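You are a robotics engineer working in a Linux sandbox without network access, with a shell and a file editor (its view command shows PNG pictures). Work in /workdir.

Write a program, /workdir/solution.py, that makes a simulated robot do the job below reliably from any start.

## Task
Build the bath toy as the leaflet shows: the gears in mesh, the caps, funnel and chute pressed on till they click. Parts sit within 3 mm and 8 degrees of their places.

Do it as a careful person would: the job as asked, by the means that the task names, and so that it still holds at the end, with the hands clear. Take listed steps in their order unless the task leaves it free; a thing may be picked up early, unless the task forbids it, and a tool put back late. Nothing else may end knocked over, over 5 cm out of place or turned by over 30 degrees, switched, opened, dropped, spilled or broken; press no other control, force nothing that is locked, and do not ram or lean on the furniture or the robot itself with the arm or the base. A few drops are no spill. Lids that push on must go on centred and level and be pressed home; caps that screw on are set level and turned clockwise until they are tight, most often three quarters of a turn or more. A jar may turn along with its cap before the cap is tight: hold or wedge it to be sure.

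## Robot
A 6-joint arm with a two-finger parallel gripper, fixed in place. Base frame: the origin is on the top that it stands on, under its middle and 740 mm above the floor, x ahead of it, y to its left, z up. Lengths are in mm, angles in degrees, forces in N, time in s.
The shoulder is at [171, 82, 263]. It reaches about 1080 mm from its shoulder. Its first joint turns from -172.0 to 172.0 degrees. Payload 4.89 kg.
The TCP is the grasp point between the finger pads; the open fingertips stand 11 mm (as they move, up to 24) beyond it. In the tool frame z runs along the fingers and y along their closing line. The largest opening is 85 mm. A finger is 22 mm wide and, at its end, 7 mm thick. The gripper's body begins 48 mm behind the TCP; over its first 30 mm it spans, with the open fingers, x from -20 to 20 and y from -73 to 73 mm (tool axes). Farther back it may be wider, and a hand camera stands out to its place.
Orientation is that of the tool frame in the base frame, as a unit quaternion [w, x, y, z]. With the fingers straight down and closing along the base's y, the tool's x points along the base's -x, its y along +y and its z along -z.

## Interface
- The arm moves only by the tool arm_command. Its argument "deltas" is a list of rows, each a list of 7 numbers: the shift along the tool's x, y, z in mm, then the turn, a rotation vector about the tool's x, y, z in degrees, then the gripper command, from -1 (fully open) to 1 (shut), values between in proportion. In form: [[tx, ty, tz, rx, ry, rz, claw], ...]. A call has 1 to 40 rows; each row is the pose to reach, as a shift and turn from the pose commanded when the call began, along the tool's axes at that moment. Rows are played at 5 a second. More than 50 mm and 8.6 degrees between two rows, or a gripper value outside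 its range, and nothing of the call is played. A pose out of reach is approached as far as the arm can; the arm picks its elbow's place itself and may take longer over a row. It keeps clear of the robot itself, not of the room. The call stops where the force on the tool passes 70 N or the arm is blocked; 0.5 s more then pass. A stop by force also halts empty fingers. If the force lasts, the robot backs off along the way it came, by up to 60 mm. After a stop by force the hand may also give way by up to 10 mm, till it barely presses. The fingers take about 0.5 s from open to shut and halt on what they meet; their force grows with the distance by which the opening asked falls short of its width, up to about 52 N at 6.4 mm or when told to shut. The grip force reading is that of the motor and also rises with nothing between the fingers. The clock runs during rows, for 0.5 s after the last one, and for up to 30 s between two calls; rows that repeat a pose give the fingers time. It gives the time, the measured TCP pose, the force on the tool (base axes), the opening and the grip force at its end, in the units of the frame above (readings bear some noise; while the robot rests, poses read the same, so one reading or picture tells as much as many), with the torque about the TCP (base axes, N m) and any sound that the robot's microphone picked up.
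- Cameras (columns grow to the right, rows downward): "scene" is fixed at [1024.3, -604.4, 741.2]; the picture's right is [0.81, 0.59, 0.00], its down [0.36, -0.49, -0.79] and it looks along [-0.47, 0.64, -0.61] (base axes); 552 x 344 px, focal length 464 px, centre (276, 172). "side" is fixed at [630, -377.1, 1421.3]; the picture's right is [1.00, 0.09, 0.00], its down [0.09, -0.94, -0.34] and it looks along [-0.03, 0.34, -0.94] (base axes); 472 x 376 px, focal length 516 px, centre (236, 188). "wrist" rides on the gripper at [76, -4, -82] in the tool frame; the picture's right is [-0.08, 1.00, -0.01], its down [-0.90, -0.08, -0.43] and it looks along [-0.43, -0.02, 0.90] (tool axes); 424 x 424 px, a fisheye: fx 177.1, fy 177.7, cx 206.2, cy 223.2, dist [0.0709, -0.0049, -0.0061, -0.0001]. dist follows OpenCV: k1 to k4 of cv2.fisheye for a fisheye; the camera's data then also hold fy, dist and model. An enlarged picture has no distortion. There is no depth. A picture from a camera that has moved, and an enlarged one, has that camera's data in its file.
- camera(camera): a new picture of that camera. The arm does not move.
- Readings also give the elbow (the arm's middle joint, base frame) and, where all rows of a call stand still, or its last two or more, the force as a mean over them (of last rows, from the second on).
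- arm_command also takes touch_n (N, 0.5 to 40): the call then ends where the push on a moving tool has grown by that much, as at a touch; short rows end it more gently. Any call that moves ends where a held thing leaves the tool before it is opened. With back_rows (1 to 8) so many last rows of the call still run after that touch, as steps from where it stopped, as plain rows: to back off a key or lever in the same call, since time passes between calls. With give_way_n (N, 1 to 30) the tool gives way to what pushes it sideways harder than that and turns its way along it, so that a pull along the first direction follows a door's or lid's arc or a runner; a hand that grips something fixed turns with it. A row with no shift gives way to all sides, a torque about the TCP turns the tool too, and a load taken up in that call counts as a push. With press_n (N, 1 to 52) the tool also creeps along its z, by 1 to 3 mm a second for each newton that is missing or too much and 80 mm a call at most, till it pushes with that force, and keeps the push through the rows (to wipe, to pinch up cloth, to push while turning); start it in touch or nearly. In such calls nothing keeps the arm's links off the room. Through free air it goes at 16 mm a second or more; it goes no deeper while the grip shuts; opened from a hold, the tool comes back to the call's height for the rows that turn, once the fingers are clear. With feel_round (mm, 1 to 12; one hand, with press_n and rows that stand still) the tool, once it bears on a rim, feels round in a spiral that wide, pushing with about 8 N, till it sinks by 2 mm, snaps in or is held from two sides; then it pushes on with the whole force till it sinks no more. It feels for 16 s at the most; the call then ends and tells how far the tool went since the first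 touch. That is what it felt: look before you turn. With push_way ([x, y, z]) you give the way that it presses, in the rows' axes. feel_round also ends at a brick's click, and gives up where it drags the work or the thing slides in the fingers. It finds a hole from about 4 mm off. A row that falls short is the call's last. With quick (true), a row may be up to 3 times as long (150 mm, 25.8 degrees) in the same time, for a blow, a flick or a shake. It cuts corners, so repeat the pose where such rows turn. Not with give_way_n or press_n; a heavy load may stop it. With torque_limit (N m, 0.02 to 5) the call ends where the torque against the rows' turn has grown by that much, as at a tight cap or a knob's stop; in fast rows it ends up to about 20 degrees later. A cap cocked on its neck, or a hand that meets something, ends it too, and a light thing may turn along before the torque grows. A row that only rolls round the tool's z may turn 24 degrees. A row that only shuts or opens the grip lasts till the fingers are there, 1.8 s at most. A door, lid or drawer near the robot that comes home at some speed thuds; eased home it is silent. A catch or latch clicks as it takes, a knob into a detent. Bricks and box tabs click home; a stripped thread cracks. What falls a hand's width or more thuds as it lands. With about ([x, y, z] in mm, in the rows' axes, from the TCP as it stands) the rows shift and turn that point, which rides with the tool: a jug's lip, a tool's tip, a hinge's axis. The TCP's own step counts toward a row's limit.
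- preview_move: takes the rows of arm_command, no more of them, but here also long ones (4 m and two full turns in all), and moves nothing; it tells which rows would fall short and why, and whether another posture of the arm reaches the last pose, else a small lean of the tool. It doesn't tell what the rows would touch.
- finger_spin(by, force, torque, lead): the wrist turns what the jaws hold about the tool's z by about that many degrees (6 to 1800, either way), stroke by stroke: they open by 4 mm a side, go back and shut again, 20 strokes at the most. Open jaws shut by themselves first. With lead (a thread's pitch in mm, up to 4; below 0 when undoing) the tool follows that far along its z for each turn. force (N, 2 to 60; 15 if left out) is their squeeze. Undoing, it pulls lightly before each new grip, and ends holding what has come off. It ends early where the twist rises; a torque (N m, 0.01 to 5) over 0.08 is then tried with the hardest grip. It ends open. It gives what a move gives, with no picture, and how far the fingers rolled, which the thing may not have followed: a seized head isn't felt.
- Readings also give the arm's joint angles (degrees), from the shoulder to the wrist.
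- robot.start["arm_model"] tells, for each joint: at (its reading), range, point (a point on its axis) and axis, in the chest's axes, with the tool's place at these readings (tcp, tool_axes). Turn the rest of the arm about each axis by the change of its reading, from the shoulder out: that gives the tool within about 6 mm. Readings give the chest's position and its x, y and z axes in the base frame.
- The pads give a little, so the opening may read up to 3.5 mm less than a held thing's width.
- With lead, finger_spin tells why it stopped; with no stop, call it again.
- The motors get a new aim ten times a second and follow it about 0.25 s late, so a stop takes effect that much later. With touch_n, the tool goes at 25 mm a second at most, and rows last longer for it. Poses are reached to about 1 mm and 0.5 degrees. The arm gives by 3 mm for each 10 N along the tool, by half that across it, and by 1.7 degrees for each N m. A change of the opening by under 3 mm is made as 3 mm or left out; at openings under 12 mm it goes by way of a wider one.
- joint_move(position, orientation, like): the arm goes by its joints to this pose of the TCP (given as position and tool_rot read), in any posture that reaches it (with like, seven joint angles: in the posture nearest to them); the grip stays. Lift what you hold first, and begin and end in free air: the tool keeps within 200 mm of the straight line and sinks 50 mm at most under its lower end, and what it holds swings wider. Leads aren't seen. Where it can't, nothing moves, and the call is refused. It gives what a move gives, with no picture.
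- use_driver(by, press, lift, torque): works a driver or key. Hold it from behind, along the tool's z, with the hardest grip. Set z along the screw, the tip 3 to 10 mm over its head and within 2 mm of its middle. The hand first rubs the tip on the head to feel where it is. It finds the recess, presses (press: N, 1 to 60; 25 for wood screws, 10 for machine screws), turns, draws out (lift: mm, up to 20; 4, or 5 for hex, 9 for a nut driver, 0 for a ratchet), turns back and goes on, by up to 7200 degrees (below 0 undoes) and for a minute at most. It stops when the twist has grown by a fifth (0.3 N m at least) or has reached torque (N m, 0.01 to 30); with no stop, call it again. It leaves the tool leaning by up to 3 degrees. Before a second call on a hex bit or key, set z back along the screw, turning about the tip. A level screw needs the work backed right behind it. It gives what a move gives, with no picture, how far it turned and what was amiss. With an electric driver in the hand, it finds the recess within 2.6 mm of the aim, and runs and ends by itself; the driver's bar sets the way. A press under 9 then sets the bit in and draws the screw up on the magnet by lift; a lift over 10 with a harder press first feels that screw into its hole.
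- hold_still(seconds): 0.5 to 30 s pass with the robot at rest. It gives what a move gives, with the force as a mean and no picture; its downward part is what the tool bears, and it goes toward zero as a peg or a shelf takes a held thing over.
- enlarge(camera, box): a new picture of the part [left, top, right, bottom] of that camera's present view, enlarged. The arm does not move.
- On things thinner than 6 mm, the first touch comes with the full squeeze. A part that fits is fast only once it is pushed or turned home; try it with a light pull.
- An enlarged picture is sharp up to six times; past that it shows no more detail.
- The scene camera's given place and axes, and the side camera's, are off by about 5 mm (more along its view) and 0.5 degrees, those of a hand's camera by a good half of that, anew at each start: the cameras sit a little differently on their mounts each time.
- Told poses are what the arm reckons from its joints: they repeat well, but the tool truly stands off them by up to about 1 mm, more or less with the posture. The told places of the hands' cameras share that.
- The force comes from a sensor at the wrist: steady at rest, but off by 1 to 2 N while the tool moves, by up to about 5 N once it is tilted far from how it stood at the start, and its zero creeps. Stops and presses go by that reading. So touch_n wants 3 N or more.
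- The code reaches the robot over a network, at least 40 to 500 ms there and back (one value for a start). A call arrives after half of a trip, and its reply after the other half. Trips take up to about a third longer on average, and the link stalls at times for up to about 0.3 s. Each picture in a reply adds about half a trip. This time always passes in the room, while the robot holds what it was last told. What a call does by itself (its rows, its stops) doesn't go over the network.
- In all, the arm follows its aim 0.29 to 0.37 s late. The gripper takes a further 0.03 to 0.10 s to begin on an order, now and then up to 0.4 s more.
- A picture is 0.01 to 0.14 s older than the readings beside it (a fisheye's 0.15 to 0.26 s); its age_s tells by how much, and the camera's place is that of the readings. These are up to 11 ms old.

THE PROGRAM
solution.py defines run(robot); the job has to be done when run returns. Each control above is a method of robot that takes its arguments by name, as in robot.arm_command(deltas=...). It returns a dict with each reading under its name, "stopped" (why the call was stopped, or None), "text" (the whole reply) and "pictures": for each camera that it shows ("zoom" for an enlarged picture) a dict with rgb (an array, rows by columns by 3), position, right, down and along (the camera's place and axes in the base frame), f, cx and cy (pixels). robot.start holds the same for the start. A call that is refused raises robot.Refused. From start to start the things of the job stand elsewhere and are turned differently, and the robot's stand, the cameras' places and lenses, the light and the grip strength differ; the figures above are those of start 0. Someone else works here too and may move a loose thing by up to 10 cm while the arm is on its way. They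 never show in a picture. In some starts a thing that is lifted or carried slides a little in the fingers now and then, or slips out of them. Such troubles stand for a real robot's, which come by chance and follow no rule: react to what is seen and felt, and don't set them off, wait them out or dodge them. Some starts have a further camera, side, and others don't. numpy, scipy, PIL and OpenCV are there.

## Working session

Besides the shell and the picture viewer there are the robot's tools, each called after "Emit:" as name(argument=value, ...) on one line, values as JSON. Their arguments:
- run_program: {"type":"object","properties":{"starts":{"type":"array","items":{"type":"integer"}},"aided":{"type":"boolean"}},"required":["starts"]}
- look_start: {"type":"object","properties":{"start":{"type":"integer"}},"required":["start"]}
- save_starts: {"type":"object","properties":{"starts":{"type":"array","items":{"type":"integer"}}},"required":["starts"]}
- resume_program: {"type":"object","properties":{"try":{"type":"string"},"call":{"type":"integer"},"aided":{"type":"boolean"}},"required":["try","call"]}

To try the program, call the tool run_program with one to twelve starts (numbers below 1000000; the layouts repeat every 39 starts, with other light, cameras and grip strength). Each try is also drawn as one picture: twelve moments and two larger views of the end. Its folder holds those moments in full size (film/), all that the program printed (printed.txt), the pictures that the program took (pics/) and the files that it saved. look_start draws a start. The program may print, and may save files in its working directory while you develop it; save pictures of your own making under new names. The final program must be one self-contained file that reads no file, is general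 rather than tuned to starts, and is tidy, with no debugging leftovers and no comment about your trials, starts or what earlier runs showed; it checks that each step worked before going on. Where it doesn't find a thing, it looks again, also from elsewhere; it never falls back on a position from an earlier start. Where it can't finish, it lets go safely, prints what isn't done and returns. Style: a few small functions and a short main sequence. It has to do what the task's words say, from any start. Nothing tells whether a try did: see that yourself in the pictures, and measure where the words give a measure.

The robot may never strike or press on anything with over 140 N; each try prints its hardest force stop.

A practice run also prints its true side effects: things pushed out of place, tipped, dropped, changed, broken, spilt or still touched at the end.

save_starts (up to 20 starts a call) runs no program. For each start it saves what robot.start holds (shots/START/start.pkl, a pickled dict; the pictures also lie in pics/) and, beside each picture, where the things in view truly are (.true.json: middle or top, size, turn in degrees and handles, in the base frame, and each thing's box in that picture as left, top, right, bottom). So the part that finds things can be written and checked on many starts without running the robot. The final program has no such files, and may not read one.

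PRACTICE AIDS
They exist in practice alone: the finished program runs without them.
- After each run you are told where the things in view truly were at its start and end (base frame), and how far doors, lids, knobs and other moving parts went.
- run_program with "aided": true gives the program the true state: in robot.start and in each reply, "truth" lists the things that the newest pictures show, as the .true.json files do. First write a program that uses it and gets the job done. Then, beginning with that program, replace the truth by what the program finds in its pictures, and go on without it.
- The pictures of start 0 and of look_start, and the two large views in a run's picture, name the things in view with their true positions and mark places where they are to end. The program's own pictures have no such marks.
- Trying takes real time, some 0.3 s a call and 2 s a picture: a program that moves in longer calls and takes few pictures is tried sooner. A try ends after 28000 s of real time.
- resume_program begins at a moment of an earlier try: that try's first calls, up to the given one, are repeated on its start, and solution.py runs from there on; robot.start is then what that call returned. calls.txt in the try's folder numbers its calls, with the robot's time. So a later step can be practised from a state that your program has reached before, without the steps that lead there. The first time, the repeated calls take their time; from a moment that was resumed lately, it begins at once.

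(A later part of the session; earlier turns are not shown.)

View /tmp/m.png

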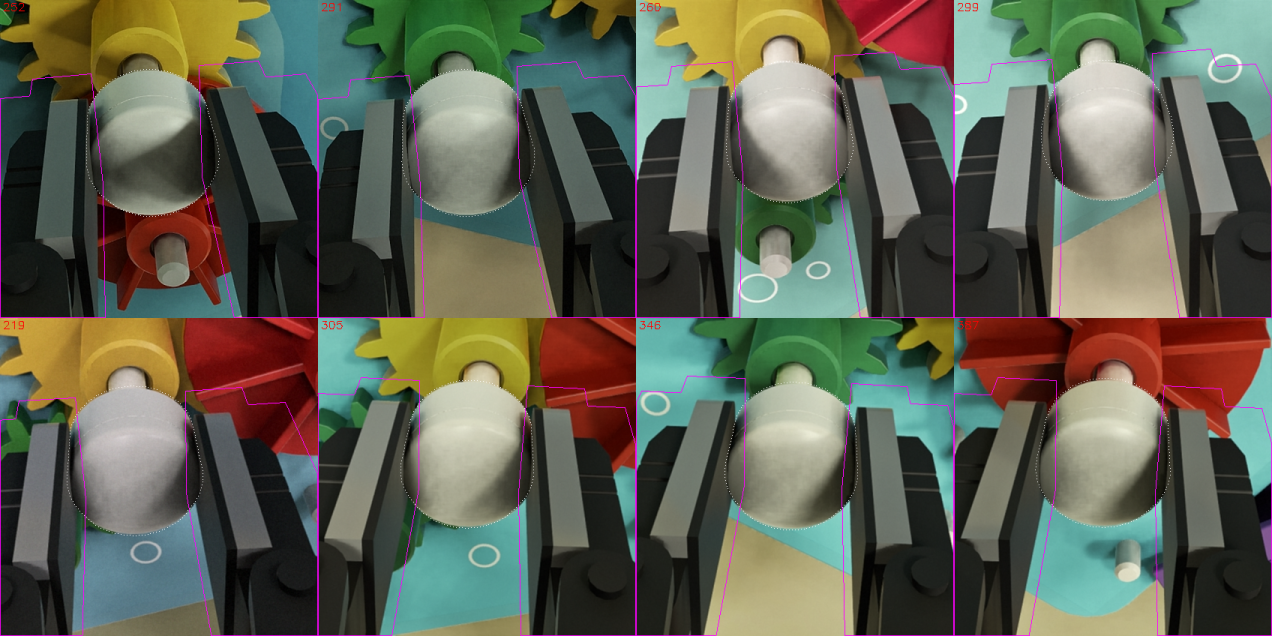

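```bash
cd /workdir && ls dev runs && cat dev/mk.sh dev/ed.py dev/tr.sh && cat dev/a_shapes.py
```

```text
dev:
a_shapes.py
b_vision.py
base.py
c_arm.py
cal0.pkl
d_moves.py
e1.py
e2.py
e3.py
e4.py
e_bench.py
ed.py
f_plan.py
fit_board0.py
g_job.py
geo.py
gfit.py
layout.py
layouts.pkl
ld.py
leaf.npy
lf.pkl
mk.sh
showlog.py
sv.py
tplan.py
tr.sh
z_wrap.py

runs:
003_start0
004_start0
005_start0
006_start0
007_start0
007_start28
008_start0
008_start1
008_start18
008_start21
008_start24
008_start32
009_start19
009_start32
009_start35
009_start8
010_start3
010_start4
011_start0
011_start3
011_start35
011_start8
012_start8
cd /workdir; cat dev/[a-z]_*.py > solution.py; python3 -m pyflakes solution.py 2>/dev/null | head; python3 -c "import runpy;runpy.run_path('solution.py')"; wc -l solution.py
def rep(f,*pairs):
    import glob
    f=glob.glob(f'/workdir/dev/{f}_*.py')[0];s=open(f).read()
    for a,b in zip(pairs[::2],pairs[1::2]):
        assert s.count(a)==1,(f,s.count(a),a)
        s=s.replace(a,b)
    open(f,'w').write(s)
def redef(f,name,new):
    import glob,re
    f=glob.glob(f'/workdir/dev/{f}_*.py')[0];s=open(f).read()
    m=re.search(r'^( *)(def|class) '+name+r'\b.*\n(?:(?:\1 +.*|)\n)*',s,re.M);assert m,name
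    body=m.group(0);tail=body[len(body.rstrip('\n')):]
    open(f,'w').write(s[:m.start()]+(new.strip('\n')+tail if new.strip() else '')+s[m.end():])
grep -v -e ' pic ' -e '^    loose' /workdir/runs/$1_start$2/trace.txt | awk '!/^    #/ || /stopped|heard|lean|short|ended/' | grep -v '<lower n.*changed by as much' | cut -c1-${3:-170}
"""Builds the bath toy: large gear, small gear, paddle wheel, three caps, chute, funnel.

Things are found by fitting the outlines of their shapes to pictures. A shape is a list of
convex solids, each given by its corners; a pose is a 4 x 4 matrix. Units: mm, degrees, N.
"""
from contextlib import suppress
from dataclasses import dataclass, replace
from itertools import product

import cv2
import numpy as np
from scipy.ndimage import gaussian_filter1d
from scipy.optimize import least_squares, minimize
from scipy.spatial import ConvexHull
from scipy.spatial.transform import Rotation


class Trouble(Exception):
    """A step did not work."""


# ---------------------------------------------------------------- geometry

inv, norm = np.linalg.inv, np.linalg.norm
DOWN = np.diag([-1.0, 1, -1, 1])  # the tool with its fingers straight down


def frame(x=0, y=0, z=0, yaw=0, pitch=0, roll=0):
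    pose = np.eye(4)
    pose[:3, :3] = Rotation.from_euler("ZYX", [yaw, pitch, roll], degrees=True).as_matrix()
    pose[:3, 3] = x, y, z
    return pose


def put(pose, points):
    return np.asarray(points, float) @ pose[:3, :3].T + pose[:3, 3]


def placed(pose, shape):
    return [put(pose, solid) for solid in shape]


def scaled(shape, scale):
    return [solid * scale for solid in shape]


def wrap(angle, period=360):
    return (angle + period / 2) % period - period / 2


def bearing(vector):
    return np.degrees(np.arctan2(vector[1], vector[0]))


def turn_of(pose):
    return Rotation.from_matrix(pose[:3, :3]).as_rotvec(degrees=True)


def tilt_of(pose):
    return np.degrees(np.arccos(np.clip(pose[2, 2], -1, 1)))


def share(pose, part):
    """That part of the pose's shift and turn."""
    result = frame(*pose[:3, 3] * part)
    result[:3, :3] = Rotation.from_rotvec(turn_of(pose) * part, degrees=True).as_matrix()
    return result


def prism(corners, low, high):
    return np.array([[x, y, z] for z in (low, high) for x, y in corners], float)


def box(xs, ys, zs):
    return np.array(list(product(xs, ys, zs)), float)


def lathe(profile, x=0, y=0, sides=32):
    """A round solid from (radius, height) pairs."""
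    angles = np.arange(sides) * 2 * np.pi / sides
    return np.array([[x + r * np.cos(a), y + r * np.sin(a), z] for r, z in profile for a in angles])


def as_balls(points, radius=0):
    return np.c_[points, np.full(len(points), radius)]


class Obstacles:
    """Convex solids, for asking how far balls (x, y, z, radius) stay from them."""

    def __init__(self, solids):
        faces = [np.unique(ConvexHull(s).equations.round(4), axis=0) for s in solids]
        self.firsts = np.cumsum([0] + [len(f) for f in faces[:-1]])
        self.faces = np.concatenate(faces).astype(np.float32)

    def clearance(self, balls):
        beyond = np.c_[balls[:, :3], np.ones(len(balls))].astype(np.float32) @ self.faces.T
        return (np.maximum.reduceat(beyond, self.firsts, axis=1).min(1) - balls[:, 3]).min()


# ---------------------------------------------------------------- the toy at its nominal size

DECK, AXLE, PEG = 18, 44.5, 11.7  # heights: the board's top; axles and pegs above it
WHEEL_AXLE, MIDDLE_AXLE, SMALL_AXLE = (-47.1, 5.1), (3.2, -11.3), (41.2, 31.0)
AXLES = [MIDDLE_AXLE, SMALL_AXLE, WHEEL_AXLE]
PEGS = [(-103.2, 67.15), (-35.2, 67.15), (-83.3, -68.0), (-25.0, -82.5)]
SLAB = [np.concatenate([lathe([(18, 12.5), (18, DECK)], x, y)
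                        for x, y in product((-101.75, 101.75), (-85.7, 85.7))])]
POSTS = [lathe([(4, DECK), (4, DECK + height - 1.2), (2.8, DECK + height)], *place)
         for places, height in ((AXLES, AXLE), (PEGS, PEG)) for place in places]
FEET = [lathe([(24, 0), (18, 8)], x, y, sides=12) for x, y in product((-100, 100), (-84, 84))]

LEAFLET_FACE = frame(roll=62)  # from the middle of its foot
LEAFLET = [np.r_[put(LEAFLET_FACE, box((-212, 212), (0, 300), (0,))), box((-212, 212), (195,), (0,))]]
LEAFLET_DRAWINGS = [(-190, -108, 192, 245), (-98, 92, 175, 230), (118, 205, 175, 228),
                    (-186, -116, 102, 148), (-85, -15, 102, 148), (22, 98, 88, 118),
                    (-142, -58, 20, 75), (57, 138, 14, 77)]  # left, right, bottom, top

HUB = lathe([(10.9, 0), (10.9, 33), (9.9, 34)])


def gear(teeth):
    r = 2 * teeth
    flank = [(r - 5.5, 2.8), (r, 2.35), (r + 3.2, 0.8)]
    tooth = prism([(x, side * y) for x, y in flank for side in (-1, 1)], 0, 7.7)
    return [HUB, lathe([(r - 4.5, 0), (r - 4.5, 7.7)])] + [
        put(frame(yaw=360 * k / teeth), tooth) for k in range(teeth)]


def paddle_wheel():
    paddle = box((0, 37.3), (-1.1, 1.1), (12.5, 22.2))
    return [HUB, lathe([(20, 0), (20, 9)]), lathe([(37.8, 9.3), (37.8, 12.5)], sides=48)] + [
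        put(frame(yaw=45 * k), paddle) for k in range(8)]


def eyes(apart):
    return [lathe([(9.5, 0), (9.5, 12)], x) for x in (-apart / 2, apart / 2)]


def chute():
    plates = (11, (0, 28)), (30, (0, 3)), (25.1, (26, 28))
    return eyes(60) + [box((-47.8, 47.8), (8.1, y), heights) for y, heights in plates]


def funnel():
    return eyes(68) + [prism([(-29.7, 27.8), (29.7, 27.8), (10.9, -16.2), (-10.9, -16.2)], 0, 30),
                       box((-30, 30), (-2.5, 2.5), (0, 11.5))]


@dataclass(eq=False)
class Part:
    name: str
    shape: list
    hues: list  # ranges in which its hue may lie; None stands for white
    symmetry: float  # the turn after which it looks the same
    grips: list  # y of the grip's middle, height of the fingertips, width; the best first
    bore: float  # how far its post goes into it
    teeth: int = 0
    push: tuple = ()  # where fingertips press it home: y, height, their opening
    pose: np.ndarray = None
    score: float = 0  # how well it matched the picture

    def sized(self, scale):
        return replace(self, shape=scaled(self.shape, scale), grips=np.multiply(self.grips, scale),
                       bore=self.bore * scale, push=np.multiply(self.push, scale))

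    def at(self, pose):
        return replace(self, pose=pose)

    def moved(self, motion):
        return self.at(motion @ self.pose)

    @property
    def solids(self):
        return placed(self.pose, self.shape)

    @property
    def corners(self):
        return put(self.pose, np.concatenate(self.shape))

    @property
    def middle(self):
        corners = np.concatenate(self.shape)
        return put(self.pose, (corners.min(0) + corners.max(0)) / 2)

    @property
    def radius(self):
        return norm(self.corners - self.middle, axis=1).max()


LARGE_GEAR = Part("large gear", gear(16), [(30, 75), (39, 75)], 22.5, [(0, 13, 21.8), (0, 21, 21.8)], AXLE, teeth=16)
SMALL_GEAR = Part("small gear", gear(12), [(85, 150)], 30, [(0, 13, 21.8), (0, 21, 21.8)], AXLE, teeth=12)
WHEEL = Part("paddle wheel", paddle_wheel(), [(-25, 16), (-25, 9)], 45, [(0, 24.5, 21.8)], AXLE, teeth=10)
CAP = Part("cap", [lathe([(12, 0), (12, 12.3), (10.4, 15), (9, 16)])], [None], 7.5, [(0, 3.5, 24)], 9.5, push=(0, 16, 0))
CHUTE = Part("chute", chute(), [(240, 310)], 360, [(16.6, 7, 17), (16.6, 21, 17)], PEG, push=(-6, 12, 53))
FUNNEL = Part("funnel", funnel(), [(2, 50), (10, 39), (10, 31)], 360, [(5.8, 9, 44), (5.8, 18, 44), (5.8, 21, 44)], PEG, push=(0, 30, 0))

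# The parts in the leaflet's order, each with its seat on the board: x, y, z and turn.
STEPS = [(LARGE_GEAR, *MIDDLE_AXLE, DECK, 0), (SMALL_GEAR, *SMALL_AXLE, DECK, 0), (WHEEL, *WHEEL_AXLE, DECK, 0),
         *[(CAP, *axle, DECK + 35, 0) for axle in AXLES],
         (CHUTE, -54.15, -75.25, DECK, -14), (FUNNEL, -69.2, 67.15, DECK, 0)]
```

```bash
cd /workdir && cat dev/b_vision.py
```

```text
# ---------------------------------------------------------------- pictures

def camera_pose(picture):
    pose = np.eye(4)
    pose[:3] = np.c_[picture["right"], picture["down"], picture["along"], picture["position"]]
    return pose


class View:
    """A picture without distortion. The solids in `hiding` stand before what is sought in it."""

    def __init__(self, picture, mount=np.eye(4), white=(1, 1, 1), hiding=()):
        self.pose = camera_pose(picture) @ mount
        self.f, self.centre = picture["f"], np.array([picture["cx"], picture["cy"]]) - 0.5
        rgb = cv2.GaussianBlur(np.asarray(picture["rgb"], np.float32), (0, 0), 0.8) / np.float32(white)
        self.hue, self.saturation, self.value = cv2.split(cv2.cvtColor(rgb / 255, cv2.COLOR_RGB2HSV))
        light = (rgb + 8).sum(2, keepdims=True)
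        self.colour = np.dstack([(rgb + 8) / light, np.log(light)])  # red, green, blue shares; light
        self.free = ~self.cover(hiding)

    def project(self, points, mount=np.eye(4)):
        local = put(inv(self.pose @ mount), points)
        return local[..., :2] / np.maximum(local[..., 2:], 5) * self.f + self.centre

    def rays(self, pixels):
        return np.c_[(np.asarray(pixels) - self.centre) / self.f, np.ones(len(pixels))] @ self.pose[:3, :3].T

    def onto(self, pixels, height):
        """Where the pixels' rays meet the level plane at that height."""
        rays = self.rays(pixels)
        return self.pose[:3, 3] + rays * (height - self.pose[2, 3]) / np.minimum(rays[:, 2:], -1e-3)

    def slide(self, part, pixel):
        """The part, slid on its level till its middle shows at the pixel."""
        return part.moved(frame(*self.onto([pixel], part.middle[2])[0] - part.middle))

    def size(self, part):
        return part.radius * self.f / max(put(inv(self.pose), part.middle)[2], 5)

    def cover(self, shape):
        mask = np.zeros(self.hue.shape, np.uint8)
        for solid in shape:
            cv2.fillConvexPoly(mask, cv2.convexHull(self.project(solid).round().astype(np.int32)), 1)
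        return mask > 0


def sample(image, pixels):
    """The image's values at rows of pixels; zero outside it."""
    return cv2.remap(np.asarray(image, np.float32), pixels.astype(np.float32), None, cv2.INTER_LINEAR)


def contours(mask):
    mask = cv2.morphologyEx(mask.astype(np.uint8), cv2.MORPH_OPEN, np.ones((3, 3)))
    return [c[:, 0] for c in cv2.findContours(mask, cv2.RETR_EXTERNAL, cv2.CHAIN_APPROX_NONE)[0] if len(c) > 20]


def outline(view, shape):
    """Points on the shape's silhouette, and its outward normals in the picture."""
    points, normals, hulls = [], [], []
    for solid in shape:
        pixels = view.project(solid)
        ring = cv2.convexHull(pixels.astype(np.float32), returnPoints=False)[:, 0]
        ring = np.r_[ring, ring[0]]
        sides = np.diff(pixels[ring], axis=0)
        lengths = norm(sides, axis=1) + 1e-9
        outward = np.c_[sides[:, 1], -sides[:, 0]] / lengths[:, None]
        hulls.append((outward, (outward * pixels[ring[:-1]]).sum(1)))
        run = np.r_[0, np.cumsum(lengths)]
        stops = np.arange(2, run[-1], max(4, run[-1] / 400))
        points.append(np.stack([np.interp(stops, run, c) for c in solid[ring].T], 1))
        normals.append(outward[np.searchsorted(run, stops) - 1])
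    points, normals = np.concatenate(points), np.concatenate(normals)
    outside = view.project(points) + 2 * normals
    bare = np.all([(outside @ n.T - offsets).max(1) > 0 for n, offsets in hulls], axis=0)
    return points[bare], normals[bare]


def edges(view, shape, reach):
    """Seeks the edge of the shape's colour within `reach` pixels of its outline.

    Gives the outline's visible points, their normals, the edge's pixels and its strengths.
    """
    points, normals = outline(view, shape)
    steps = np.arange(-reach - 2, reach + 2.1, 0.5)
    lines = view.project(points)[:, None] + steps[:, None] * normals[:, None]
    seen = sample(view.free, lines).min(1) > 0.99 if len(lines) else np.zeros(0, bool)
    if not seen.any():
        return points[:0], normals[:0], normals[:0], np.zeros(0)
    points, normals, lines = points[seen], normals[seen], lines[seen]
    colours = sample(view.colour, lines)
    unlike = norm(colours[..., :3] - np.median(colours[:, :len(steps) // 2 - 3, :3], axis=(0, 1)), axis=2)
    rise = gaussian_filter1d(unlike, 1.5, order=1) + 0.03 * abs(gaussian_filter1d(colours[..., 3], 1.5, order=1))
    rows, peak = np.arange(len(rise)), rise[:, 3:-3].argmax(1) + 3
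    before, top, after = (rise[rows, peak + k] for k in (-1, 0, 1))
    fine = np.clip((before - after) / (before - 2 * top + after - 1e-9), -2, 2) / 4
    return points, normals, lines[rows, peak] + fine[:, None] * normals, top


def refine(shapes, pose, views, slack, reaches=(16, 10, 6, 4, 3)):
    """Fits the shapes' outlines to the views. Gives their pose, their scale and the camera's shift.

    `slack` tells how far each may be off: the pose (as for frame), the scale, the camera's pose.
    """
    slack = np.r_[slack, np.zeros(13 - len(slack))]

    def unpack(x):
        x = x * slack
        return pose @ frame(*x[:6]), 1 + x[6], frame(*x[7:])

    def as_seen(x, view):
        at, scale, mount = x
        return view.pose @ inv(view.pose @ mount) @ at @ np.diag([scale, scale, scale, 1])

    def misses(x):
        state = unpack(x)
        return np.concatenate([x] + [((view.project(put(as_seen(state, view), points)) - pixels) * normals).sum(1)
                                     for view, points, normals, pixels in found])

    x = np.zeros(13)
    for reach in reaches:
        found = []
        for view, shape in product(views, shapes):
            at = as_seen(unpack(x), view)
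            points, normals, pixels, strength = edges(view, placed(at, shape), reach)
            if len(points):
                clear = strength > 0.3 * np.percentile(strength, 70)
                found.append((view, put(inv(at), points[clear]), normals[clear], pixels[clear]))
        x = least_squares(misses, x, loss="cauchy", f_scale=reach / 4, max_nfev=12).x
    return unpack(x)


def agreement(view, shape):
    """The share of the shape's visible outline that has an edge on it."""
    points, _, pixels, strength = edges(view, shape, 8)
    return np.sum((norm(view.project(points) - pixels, axis=1) < 2) & (strength > 0.001)) / max(len(points), 25)


def spot_board(view):
    """The rough pose and scale of the board, from its blue patch; None if the view has none."""
    blue = (abs(view.hue - 188) < 50) & (view.saturation > 0.2) & (view.value > 0.2)
    for contour in sorted(contours(blue & view.free), key=len, reverse=True):
        rim = view.onto(contour, DECK - 5)[:, :2].astype(np.float32)
        middle, sides, yaw = cv2.minAreaRect(rim)
        if abs(max(sides) - 245) < 45 and abs(min(sides) - 212) < 40 and cv2.contourArea(rim) > 0.75 * np.prod(sides):
            poses = [frame(*middle, -5, yaw + turn) for turn in (0, 90, 180, 270)]
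            size = sum(sides) / 455
            waves = box(range(-80, 81, 10), (-85,), (DECK,)) * size
            pose = min(poses, key=lambda p: sample(view.colour, view.project(put(p, waves))[None])[0, :, 0].mean())
            pose, scale, _ = refine([scaled(SLAB, size)], pose, [view], [20, 20, 0, 10, 0, 0, 0.1], (10, 7, 5, 3))
            return pose, size * scale
    return None


def spot_leaflet(views, board):
    """The leaflet's solid behind the board, from the pattern of its blue drawings, and how well it fits."""
    grid = box(range(-200, 201, 12), range(6, 290, 12), (0,))
    drawn = np.any([(grid[:, 0] > left) & (grid[:, 0] < right) & (grid[:, 1] > bottom) & (grid[:, 1] < top)
                    for left, right, bottom, top in LEAFLET_DRAWINGS], axis=0)
    blues = [cv2.GaussianBlur(-view.colour[..., 0], (0, 0), 1.5) for view in views]

    def stand(x):
        return board @ frame(100 * x[0], 100 * x[1], 0, 20 * x[2]) @ np.diag([1 + 0.1 * np.tanh(x[3])] * 3 + [1])

    def misfit(x):
        total = 0
        for view, blue in zip(views, blues):
            pixels = view.project(put(stand(x) @ LEAFLET_FACE, grid))[None]
            values = sample(blue, pixels)[0]
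            seen = values < -0.05
            if drawn[seen].sum() > 40 and not drawn[seen].all():
                values = np.clip(values[seen] - np.median(values[seen]), -0.01, 0.05)
                total -= seen.mean() * np.nan_to_num(np.corrcoef(values, drawn[seen])[0, 1])
        return total

    guess = min(product(np.arange(-2.5, 2.6, 0.25), np.arange(0.6, 3.7, 0.25), np.arange(-1.2, 1.3, 0.4), [0]), key=misfit)
    best = minimize(misfit, guess, method="Nelder-Mead",
                    options={"initial_simplex": guess + 0.25 * np.eye(5, 4), "xatol": 0.01})
    return placed(stand(best.x), LEAFLET), -best.fun



def colour_cast(views, whites):
    """The camera's gains for red, green and blue, from points that are white."""
    samples = []
    for view in views:
        pixels = view.project(whites)[None]
        samples += list(sample(view.colour, pixels)[sample(view.free & (view.value < 0.96), pixels) > 0.99])
    return 3 * np.median(samples or [[1 / 3] * 3], axis=0)[:3]


def coloured(view, hues):
    """The pixels in that range of hues, or the white ones for None."""
    if hues is None:
        table = np.median(np.append(view.saturation[view.free & (abs(view.saturation - 0.21) < 0.15)], 0.2))
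        mask = (view.saturation < 0.58 * table) & (view.value > 0.22)
    else:
        vivid = view.saturation > np.interp(hues[0], (40, 85, 240), (0.5, 0.42, 0.25))
        mask = ((view.hue - hues[0]) % 360 < hues[1] - hues[0]) & vivid & (view.value > 0.07)
    return cv2.morphologyEx(np.uint8(mask & view.free), cv2.MORPH_CLOSE, np.ones((3, 3)))


class Patch:
    """A part's pixels in a view, for trying silhouettes on. The part may go on where `veiled` is set."""

    def __init__(self, view, rims, radius, veiled):
        self.view, self.shrink = view, min(1, 40 / radius)
        votes = cv2.fillPoly(np.where(veiled, np.float32(-0.1), np.float32(-1)), rims, 1)
        votes = cv2.resize(votes, None, fx=self.shrink, fy=self.shrink, interpolation=cv2.INTER_AREA)
        self.votes, self.area = np.pad(votes, 80, constant_values=-0.3), max(votes[votes > 0].sum(), 1)

    def match(self, part):
        """How well the part's silhouette fits (1 at best) if shifted a little, and its middle's pixel then."""
        middle, stencil = self.view.project(part.middle), np.zeros((97, 97), np.float32)
        for solid in part.solids:
            corners = (self.view.project(solid) - middle) * self.shrink + 48
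            cv2.fillConvexPoly(stencil, cv2.convexHull(np.int32(16 * corners)), 1, shift=4)
        x, y = np.clip(np.int32(middle * self.shrink), 0, np.array(self.votes.shape[::-1]) - 161)
        _, best, _, place = cv2.minMaxLoc(cv2.matchTemplate(self.votes[y:y + 161, x:x + 161], stencil, cv2.TM_CCORR))
        return best / self.area, (np.add(place, (x, y)) - 31.5) / self.shrink - 0.5


def patch_of(view, part, veil):
    """The patch of the part's colour where the part roughly is."""
    near = cv2.dilate(np.uint8(view.cover(part.solids)), np.ones((15, 15)))
    rims = [rim for rim in contours(coloured(view, part.hues[0])) if (cv2.fillPoly(0 * near, [rim], 1) & near).any()]
    return Patch(view, rims, view.size(part), ~view.free | view.cover(veil))


def spot_parts(view, kinds, level, veil):
    """The parts in a wide view, each taken to stand upright on the height that `level` gives for its place."""
    veiled = ~view.free | view.cover(veil)
    for kind in [replace(kind, hues=[hues]) for kind in kinds for hues in kind.hues]:
        for rim in contours(coloured(view, kind.hues[0])):
            centre, radius = cv2.minEnclosingCircle(rim)
            floor = level(view.onto([centre], DECK)[0])
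            trials = [view.slide(kind.at(frame(z=floor, yaw=yaw)), centre) for yaw in np.arange(0, kind.symmetry, 7.5)]
            if 0.55 < radius / view.size(trials[0]) < 1.5:
                patch = Patch(view, [rim], view.size(trials[0]), veiled)
                score, pixel, part = max([(*patch.match(trial), trial) for trial in trials], key=lambda fit: fit[0])
                yield replace(view.slide(part, pixel), score=score)


def best_turns(patches, part, turns):
    """The part, turned about its middle in each of these ways and shifted onto the patches; the best first."""
    middle, fits = part.middle, []
    for turn in turns:
        trial = part.moved(frame(*middle) @ turn @ frame(*-middle))
        scores, pixels = zip(*[patch.match(trial) for patch in patches])
        weight, pull = 0.003 * np.eye(3), 0
        for patch, pixel in zip(patches, pixels):
            ray = patch.view.rays([pixel])[0]
            across = np.eye(3) - np.outer(ray, ray) / (ray @ ray)
            weight, pull = weight + across, pull + across @ (patch.view.pose[:3, 3] - middle)
        fits.append(replace(trial.moved(frame(*np.linalg.solve(weight, pull))), score=np.mean(scores)))
    return sorted(fits, key=lambda fit: -fit.score)


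def fitted(part, views, slack, anchor=None):
    """The part, fitted to its edges in the views, with `slack` along and about the anchor's axes."""
    anchor = frame(*part.middle) if anchor is None else anchor
    part = part.moved(refine([placed(inv(anchor), part.solids)], anchor, views, slack)[0] @ inv(anchor))
    return replace(part, score=np.mean([agreement(view, part.solids) for view in views]))


def measure_part(views, part, floor, veil):
    """The part's exact pose in near views: upright on the floor if that fits, else any way up."""
    patches = [patch_of(view, part, veil) for view in views]
    upright = best_turns(patches, part, [frame(yaw=yaw) for yaw in np.arange(0, part.symmetry, 3.75)])[0]
    fits = [fitted(upright.moved(frame(z=floor - upright.pose[2, 3])), views, [5, 5, 0.5, 5])]
    print("    upright", round(upright.score, 2), upright.pose[:3, 3].round(1), round(fits[0].score, 2), fits[0].pose[:3, 3].round(1))  #D
    if fits[0].score < 0.7:
        turns = [frame(yaw=yaw, pitch=tilt) @ frame(yaw=spin - yaw) for tilt in range(0, 181, 20)
                 for yaw in np.linspace(0, 360, int(17 * np.sin(np.radians(tilt))) + 1, endpoint=False)
                 for spin in np.arange(0, part.symmetry, 15)]
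        fits += [fitted(trial, views, [5, 5, 5, 10, 10, 10]) for trial in best_turns(patches, upright, turns)[:4]]
        print("    any", [(round(f.score, 2), round(tilt_of(f.pose))) for f in fits])  #D
    return max(fits, key=lambda fit: fit.score + 0.1 * (fit is fits[0]))
```

```bash
cd /workdir && cat dev/c_arm.py dev/d_moves.py dev/e_bench.py
```

```text
# ---------------------------------------------------------------- the robot

ROBOT_STAND = [box((-120, 150), (-215, 130), (72, 100)), lathe([(112, -15), (112, 72)], sides=16),
               lathe([(76, 100), (62, 330)], 60, 0, sides=16), lathe([(22, 100), (22, 900)], -90, -165, sides=8)]


def fingertip(gap):
    """How far the fingertips stand beyond the TCP at that opening."""
    return np.sqrt(57 ** 2 - (gap / 2 - 5) ** 2) - 32.5


def hand_shape(gap):
    """Pads, fingers, knuckles and links of both sides, and the palm, in the tool frame."""
    y, z = gap / 2, fingertip(gap)
    side = [box((-11, 11), (y, y + 7), (z - 38, z)), box((-11, 11), (y + 7, y + 14), (z - 42, z - 6)),
            np.r_[box((-19, 19), (y, y + 12), (z - 42,)), box((-14, 14), (y + 33,), (z - 50,)),
                  box((-20, 20), (5, 62 + y / 4), (-80,))]]
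    return side + [s * [1, -1, 1] for s in side] + [box((-38, 38), (-40, 40), (-80, -63))]


def hand_balls(gap, lens):
    """Balls that fill the hand and its camera, in the tool frame."""
    y, z = gap / 2, fingertip(gap)
    side = [(x, y + 3.5, z - 3.5 - up, 3.5) for x in (-7.5, -2.5, 2.5, 7.5) for up in range(0, 36, 5)]
    side += [(x, y + 10.5, z - 10 - up, 3.5) for x in (-7.5, -2.5, 2.5, 7.5) for up in range(0, 31, 5)]
    side += [(x, *place, 10) for x in (-10, 0, 10) for place in
             ((y + 9, z - 47), (y + 22, z - 52), (35 + 0.6 * y, -50), (52 + y / 4, -70), (50 + y / 4, -90))]
    body = [(0, 0, -up, 40) for up in range(85, 210, 20)] + [(-40, 0, -75, 26), (-40, 0, -105, 26)]
    return np.r_[side, np.array(side) * [1, -1, 1, 1], body, [(*(lens + [5, 0, -11]), 25)]]


class Arm:
    """Kinematics, plain moves, the grip and the hand camera."""

    def __init__(self, robot):
        self.robot, self.reading, self.claw, self.clicked = robot, robot.start, -1.0, False
        self.model = {key: np.array(value, float) for key, value in robot.start["arm_model"].items()}
        self.lens = robot.start["pictures"]["wrist"]
        self.camera = inv(self.pose) @ camera_pose(self.lens)
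        self.mount = np.eye(4)  # from the camera's told pose to its true one
        self.white = np.ones(3)
        self.held = None  # the part in the fingers, posed in the tool frame

    @property
    def pose(self):
        pose = frame(*self.reading["position"])
        pose[:3, :3] = Rotation.from_quat(np.roll(self.reading["tool_rot"], -1)).as_matrix()
        return pose

    @property
    def gap(self):
        return self.reading["finger_gap"]

    def chain(self, angles):
        """The joints' places and axes, and the tool's pose."""
        model, moved, places, axes = self.model, frame(*self.reading["chest position"]), [], []
        for point, axis, angle in zip(model["point"], model["axis"], np.radians(angles - model["at"])):
            places.append(put(moved, point))
            axes.append(moved[:3, :3] @ axis)
            turn = moved[:3, :3] @ cv2.Rodrigues(axis * angle)[0]
            moved[:3] = np.c_[turn, places[-1] - turn @ point]
        moved[:3] = np.c_[moved[:3, :3] @ model["tool_axes"].T, put(moved, model["tcp"])]
        return np.array(places), np.array(axes), moved

    def solve(self, pose):
        """The joint angles, elbow up, for a pose; None if it is out of easy reach."""
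        outward = bearing(put(pose, [0, 0, -240]) - self.model["point"][0]) - 20
        angles = np.array([outward, 30, 0, 105, 135, 90, wrap(outward - bearing(pose[:, 1]) + 90)])
        for _ in range(16):
            places, axes, tool = self.chain(angles)
            miss = np.r_[pose[:3, 3] - tool[:3, 3], 300 * cv2.Rodrigues(pose[:3, :3] @ tool[:3, :3].T)[0][:, 0]]
            if norm(miss) < 0.3:
                angles[6] = wrap(angles[6])
                low, high = self.model["range"].T + [[4, 4, 0, 12, 4, 195, 6], [-4, -4, 0, -2, -4, -15, -6]]
                return angles if np.all((low <= angles) & (angles <= high)) else None
            slopes = np.c_[np.cross(axes, tool[:3, 3] - places), 300 * axes]
            step = np.degrees(slopes @ np.linalg.solve(slopes.T @ slopes + np.eye(6), miss))
            angles = angles + step / max(1, abs(step).max() / 25)
        return None

    def hand(self, tool, gap):
        """Balls that fill the hand at that pose."""
        balls = hand_balls(gap, self.camera[:3, 3])
        return np.c_[put(tool, balls[:, :3]), balls[:, 3]]

    def balls(self, angles, gap, load=None):
        """Balls that fill the elbow, the forearm, the wrist and the hand, and the corners of its load."""
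        places, axes, tool = self.chain(angles)
        bends = [places[3] + 135 * axes[3], *places[3:6], put(tool, [0, 0, -242])]
        links = np.concatenate([np.linspace(a, b, int(norm(b - a) / 30) + 2) for a, b in zip(bends, bends[1:])])
        corners = load.moved(tool).corners if load else np.zeros((0, 3))
        return np.r_[as_balls(bends, 58), as_balls(links, 46), self.hand(tool, gap), as_balls(corners)]

    def rows(self, poses):
        here = inv(self.pose)
        return [np.r_[(here @ pose)[:3, 3], turn_of(here @ pose), self.claw].tolist() for pose in poses]

    def reaches(self, poses):
        reply = self.robot.preview_move(deltas=self.rows(poses[::-(len(poses) // 40 + 1)][::-1]))
        if "would fall short" in reply: print("    PREVIEW", reply["text"][:200])  #D
        return "would fall short" not in reply

    def play(self, poses, **options):
        """Goes through the poses; tells whether it got to the end."""
        for first in range(0, len(poses), 20):
            self.reading = self.robot.arm_command(deltas=self.rows(poses[first:first + 20]), **options)
            self.clicked |= any(sound in str(self.reading.get("heard")) for sound in ("snap", "click"))
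            if self.reading["stopped"]:
                return False
        return True

    def line(self, goal, step=25, **options):
        """Goes straight to the goal, `step` mm a row."""
        here = self.pose
        way = inv(here) @ goal
        count = int(max(norm(way[:3, 3]) / step, norm(turn_of(way)) / 6)) + 1
        return self.play([here @ share(way, (k + 1) / count) for k in range(count)], **options)

    def rise(self, height, step=15):
        return self.line(frame(z=height) @ self.pose, step)

    def settle(self, goal, point=(0, 0, 20), within=0.8):
        """Corrects the pose till that point of the tool is where the goal puts it."""
        for gain in (1, 0.7, 0.5, 0.5):
            miss = put(goal, point) - put(self.pose, point)
            askew = norm(turn_of(inv(self.pose) @ goal)) > 0.7
            if norm(miss * [1, 1, 0.5]) < within and not askew:
                return
            self.line(goal if askew else frame(*gain * miss) @ self.pose, 10)

    def jaws(self, gap):
        self.claw = float(np.clip(1 - gap / 42.5, -1, 1))
        self.play([self.pose] * 3)

    def zoom(self, point, radius, hiding=()):
        """A view from the hand camera of the ball round that point."""
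        lens, local = self.lens, put(inv(self.pose @ self.camera), point)
        sides = np.arctan2(local[:2], local[2])[:, None] + np.arctan(radius / norm(local)) * np.linspace(-1, 1, 5)
        window = np.stack(np.meshgrid(*np.tan(np.clip(sides, -0.85, 0.85))), -1)
        slope = norm(window, axis=2, keepdims=True) + 1e-9
        bent = np.arctan(slope) * (1 + lens["dist"][0] * np.arctan(slope) ** 2)
        pixels = window / slope * bent * lens["f"] + [lens["cx"], lens["cy"]]
        part = [pixels[:, 0, 0].max(), pixels[0, :, 1].max(), pixels[:, -1, 0].min(), pixels[-1, :, 1].min()]
        self.robot.hold_still(seconds=0.5)
        reply = self.robot.enlarge(camera="wrist", box=[round(v) for v in part])
        hand = [solid + 2 * np.sign(solid - solid.mean(0)) for solid in hand_shape(self.gap)]
        return View(reply["pictures"]["zoom"], self.mount, self.white, placed(self.pose, hand) + list(hiding))



# ---------------------------------------------------------------- ways through the air

def raised(arm, angles, height):
    """A posture like this one with the TCP at least that high, drawn toward the middle of the reach."""
    pose = arm.chain(angles)[2]
    if pose[2, 3] >= height:
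        return angles
    outward = pose[:2, 3] - arm.model["point"][0, :2]
    for part in (0, 0.1, 0.2, 0.35, 0.5):
        result = arm.solve(frame(*outward * part * (550 / norm(outward) - 1), height - pose[2, 3]) @ pose)
        if result is not None and abs(result[6] - angles[6]) < 90:
            return result
    return angles


def route(arm, obstacles, goal):
    """The lowest clear way to the goal, as a list of poses; None if there is none."""
    def clearance(angles):
        return obstacles.clearance(arm.balls(angles, arm.gap, arm.held))

    start, end = np.array(arm.reading["joint angles"]), arm.solve(goal)
    if end is None:
        return None
    room = min(22, clearance(start) - 3, clearance(end) - 3)
    for height in (0, 110, 150, 200, 260, 320, 390):
        corners, postures = [start, raised(arm, start, height), raised(arm, end, height), end], []
        for a, b in zip(corners, corners[1:]):
            probes = [arm.chain(angles)[2] for angles in np.linspace(a, b, 9)]
            steps = [inv(p) @ q for p, q in zip(probes, probes[1:])]
            pace = max(max(norm(step[:3, 3]) / 40, norm(turn_of(step)) / 6.5) for step in steps)
            postures += list(np.linspace(a, b, int(8 * pace) + 2)[1:])
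        halfway = [(a + b) / 2 for a, b in zip([start] + postures, postures)]
        if all(clearance(angles) > room for angles in postures + halfway):
            way = [arm.chain(angles)[2] for angles in postures]
            if arm.reaches(way):
                return way
    return None


def follow(arm, way):
    if way is None:
        raise Trouble("there is no clear way")
    if not arm.play(way):
        raise Trouble(arm.reading["stopped"])
    if norm((arm.pose - way[-1])[:3, 3]) > 12:
        raise Trouble("the arm fell short")


def go_look(arm, obstacles, point, distance, slant=10, yaw=None, pitch=0):
    """Brings the camera to that distance from the point, as near to the wished direction as it can."""
    yaw = bearing(arm.pose[:, 1]) - 90 if yaw is None else yaw
    options = product((0, 25, -25, 50, -50, 80, -80, 115, -115, 150, -150, 180),
                      (0, 12, -12, 24, -24), (0, -15, 15, -30), (0, 70, 150))
    for turn, aside, lean, back in sorted(options, key=lambda option: np.abs(option) @ (0.25, 1, 1.5, 0.33)):
        sight = put(frame(pitch=-slant - aside), [0, 0, distance + back])
        pose = frame(*point, yaw + turn, pitch + lean) @ DOWN @ frame(*(-sight - arm.camera[:3, 3]))
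        if not -16 < slant + aside < 36 or obstacles.clearance(arm.hand(pose, arm.gap)) < 22:
            continue
        angles = arm.solve(pose)
        if angles is not None and obstacles.clearance(arm.balls(angles, arm.gap)) > 22:
            way = route(arm, obstacles, pose)
            if way is not None:
                return follow(arm, way)
    raise Trouble("there is no place to look from")


# ---------------------------------------------------------------- finding things

BOARD_VIEWS = [(-140, 70, 230, -5, 0), (-140, -60, 190, 25, 0), (-50, -70, 230, -5, -12), (-50, 60, 190, 25, 0),
               (40, 70, 230, -5, 0), (40, -60, 190, 25, 12), (130, -70, 230, -5, 0), (130, 60, 190, 25, 0)]
NEAR_PLACES = [(0, 130), (-320, 130), (-320, -170), (0, -170), (320, -170), (320, 130)]
ALL_PLACES = [(x * way, y) for y, way in ((-240, 1), (0, -1), (240, 1)) for x in range(-550, 551, 220)]


class Bench:
    """What is known of the table: the board, the leaflet and the parts."""

    def __init__(self, board, scale):
        self.board, self.scale = board, scale
        self.leaflet, self.built, self.loose = [], [], []

    def on_board(self, shape):
        return placed(self.board, scaled(shape, self.scale))

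    def height(self, nominal):
        return self.board[2, 3] + nominal * self.scale

    def level(self, point):
        """The height of the board or the table under a point."""
        return self.height(DECK * np.all(abs(put(inv(self.board), point)[:2]) < self.scale * SLAB[0].max(0)[:2]))

    def obstacles(self, but=None):
        wide = (-2000, 2000)
        room = [box(wide, wide, (-100, 0)), box(wide, (485, 900), wide), box((770, 1200), wide, wide)]
        parts = [part.corners for part in self.built + self.loose if part is not but]
        return Obstacles(placed(self.board, room) + ROBOT_STAND + self.on_board(SLAB + POSTS) + self.leaflet + parts)

    def zoom(self, arm, point, radius):
        """A view without the fixed things that could be taken for parts."""
        caps = [part.corners for part in self.built if part.name == CAP.name]
        return arm.zoom(point, radius, self.leaflet + ROBOT_STAND[:2] + self.on_board(POSTS + FEET) + caps)

    def notice(self, view):
        """Brings the list of loose parts up to date with a wide view."""
        kinds = [kind.sized(self.scale) for kind in {step[0] for step in STEPS[len(self.built):]}]
        unseen = [part for part in self.loose if sample(view.free, view.project(part.corners)[None]).mean() < 0.9]
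        seen = [part for part in spot_parts(view, kinds, self.level, self.on_board(SLAB))
                if np.all(abs(put(inv(self.board), part.middle)[:2] - [0, 40]) < [680, 410])]
        self.loose = []
        for part in sorted(unseen + seen, key=lambda part: -part.score):
            if part.score > 0.4 and all(norm(part.middle - other.middle) > 0.75 * other.radius for other in self.loose):
                self.loose.append(part)
        print("    loose", [(p.name, round(float(p.score), 2), *p.middle[:2].round().tolist()) for p in self.loose])  #D

    def guess(self, kind):
        return next((part for part in self.loose if part.name == kind.name), None)


def overviews(arm):
    """Wide views of the table: those of the fixed cameras, then the hand's from high above."""
    yield from [View(picture) for name, picture in arm.robot.start["pictures"].items() if name != "wrist"]
    start = arm.pose
    for turn in (0, 25, -25, 50):
        arm.line(frame(yaw=turn) @ start, 40)
        yield arm.zoom(put(arm.pose, [0, 0, 400]), 480)


def find_board(arm):
    """The bench with the rough places of the board and the leaflet, checked from the hand camera."""
    views = []
    for view in overviews(arm):
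        views.append(view)
        if not (spotted := spot_board(view)):
            continue
        bench = Bench(*spotted)
        bench.leaflet = spot_leaflet(views, bench.board)[0]
        go_look(arm, bench.obstacles(), bench.board[:3, 3], 430, 15, bearing(bench.board[:, 3]))
        view = arm.zoom(bench.board[:3, 3], 200)
        if spotted := spot_board(view):
            bench.board, bench.scale = spotted
            if agreement(view, bench.on_board(SLAB)) > 0.5:
                return bench
    raise Trouble("the board is nowhere to be seen")


def measure_board(arm, bench):
    """Measures the leaflet, then the board and the hand camera's mount and colours from all sides."""
    face = bench.leaflet[0][:4].mean(0)
    go_look(arm, bench.obstacles(), face, 370, 25, bearing(bench.board[:, 1]), -15)
    views = [arm.zoom(face, 290)]
    leaflet, likeness = spot_leaflet(views, bench.board)
    print("leaflet", likeness, abs(leaflet[0] - bench.leaflet[0]).max(0))  #D
    if likeness > 0.3:
        bench.leaflet = leaflet
    middle, outward = put(bench.board, [-25, 0, 30]), bearing(bench.board[:, 3])
    for turn, aside, distance, slant, pitch in BOARD_VIEWS:
        point = put(frame(*middle, outward + turn), [0, aside, 0])
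        go_look(arm, bench.obstacles(), point, distance, slant, outward + turn, pitch)
        views.append(arm.zoom(middle, 105))
    slack = [10, 10, 10, 5, 0, 0, 0.05, 3, 3, 4, 0.4, 0.4, 0.4]
    shapes = [scaled(shape, bench.scale) for shape in (SLAB, POSTS)]
    board, scale, arm.mount = refine(shapes, bench.board, views[1:], slack, (26, 18, 12, 8, 5, 3, 3))
    for view in views:
        view.pose = view.pose @ arm.mount
    posts = placed(board, scaled(shapes[1], scale))
    print("board", board[:3, 3].round(2), round(bench.scale * scale, 4), arm.mount[:3, 3].round(2), turn_of(arm.mount).round(2), np.round([agreement(view, posts) for view in views[1:]], 2))  #D
    if np.median([agreement(view, posts) for view in views[1:]]) < 0.5:
        raise Trouble("the board's axles and pegs could not be measured")
    bench.board, bench.scale = board, bench.scale * scale
    tips = [post[post[:, 2] > post[:, 2].max() - 0.1].mean(0) for post in posts]
    paper = np.linspace(*(0.97 * bench.leaflet[0][[0, 2]] + 0.03 * bench.leaflet[0][[3, 1]]), 8)
    arm.white = colour_cast(views, np.r_[tips, paper])
    print("white", arm.white)  #D
    arm.robot.extra.update(board=bench.board, scale=bench.scale, mount=arm.mount, leaflet=bench.leaflet, white=arm.white)  #D


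def scan(arm, bench, point, distance=400, yaw=None):
    go_look(arm, bench.obstacles(), point, distance, yaw=yaw)
    bench.notice(bench.zoom(arm, point, 0.53 * distance))


def survey(arm, bench, places, kind=None):
    """Scans those of the places round the board that can be seen, till a part of that kind turns up."""
    for place in places:
        if kind and bench.guess(kind):
            return
        point = put(bench.board, [*place, 0])
        with suppress(Trouble):
            scan(arm, bench, point, yaw=bearing(point))


def find_part(arm, bench, kind):
    """A loose part of that kind with its exact pose."""
    for attempt in range(6):
        survey(arm, bench, NEAR_PLACES + ALL_PLACES, kind)
        if not bench.guess(kind):
            break
        scan(arm, bench, bench.guess(kind).middle, 270, bearing(arm.pose[:, 1]) - 90 + 70 * attempt)
        if not (guess := bench.guess(kind)):
            continue
        views = []
        for slant in (-10, 25):
            go_look(arm, bench.obstacles(), guess.middle, 210, slant)
            views.append(bench.zoom(arm, guess.middle, guess.radius + 20))
        part = measure_part(views, guess, bench.level(guess.middle), bench.on_board(SLAB))
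        bench.loose.remove(guess)
        print("  found", part.name, part.middle.round(1), "tilt", round(tilt_of(part.pose)), "score", round(part.score, 2))  #D
        if part.score > 0.45:
            bench.loose.insert(0, part)
            return part
    raise Trouble(f"no {kind.name} is to be found")
```

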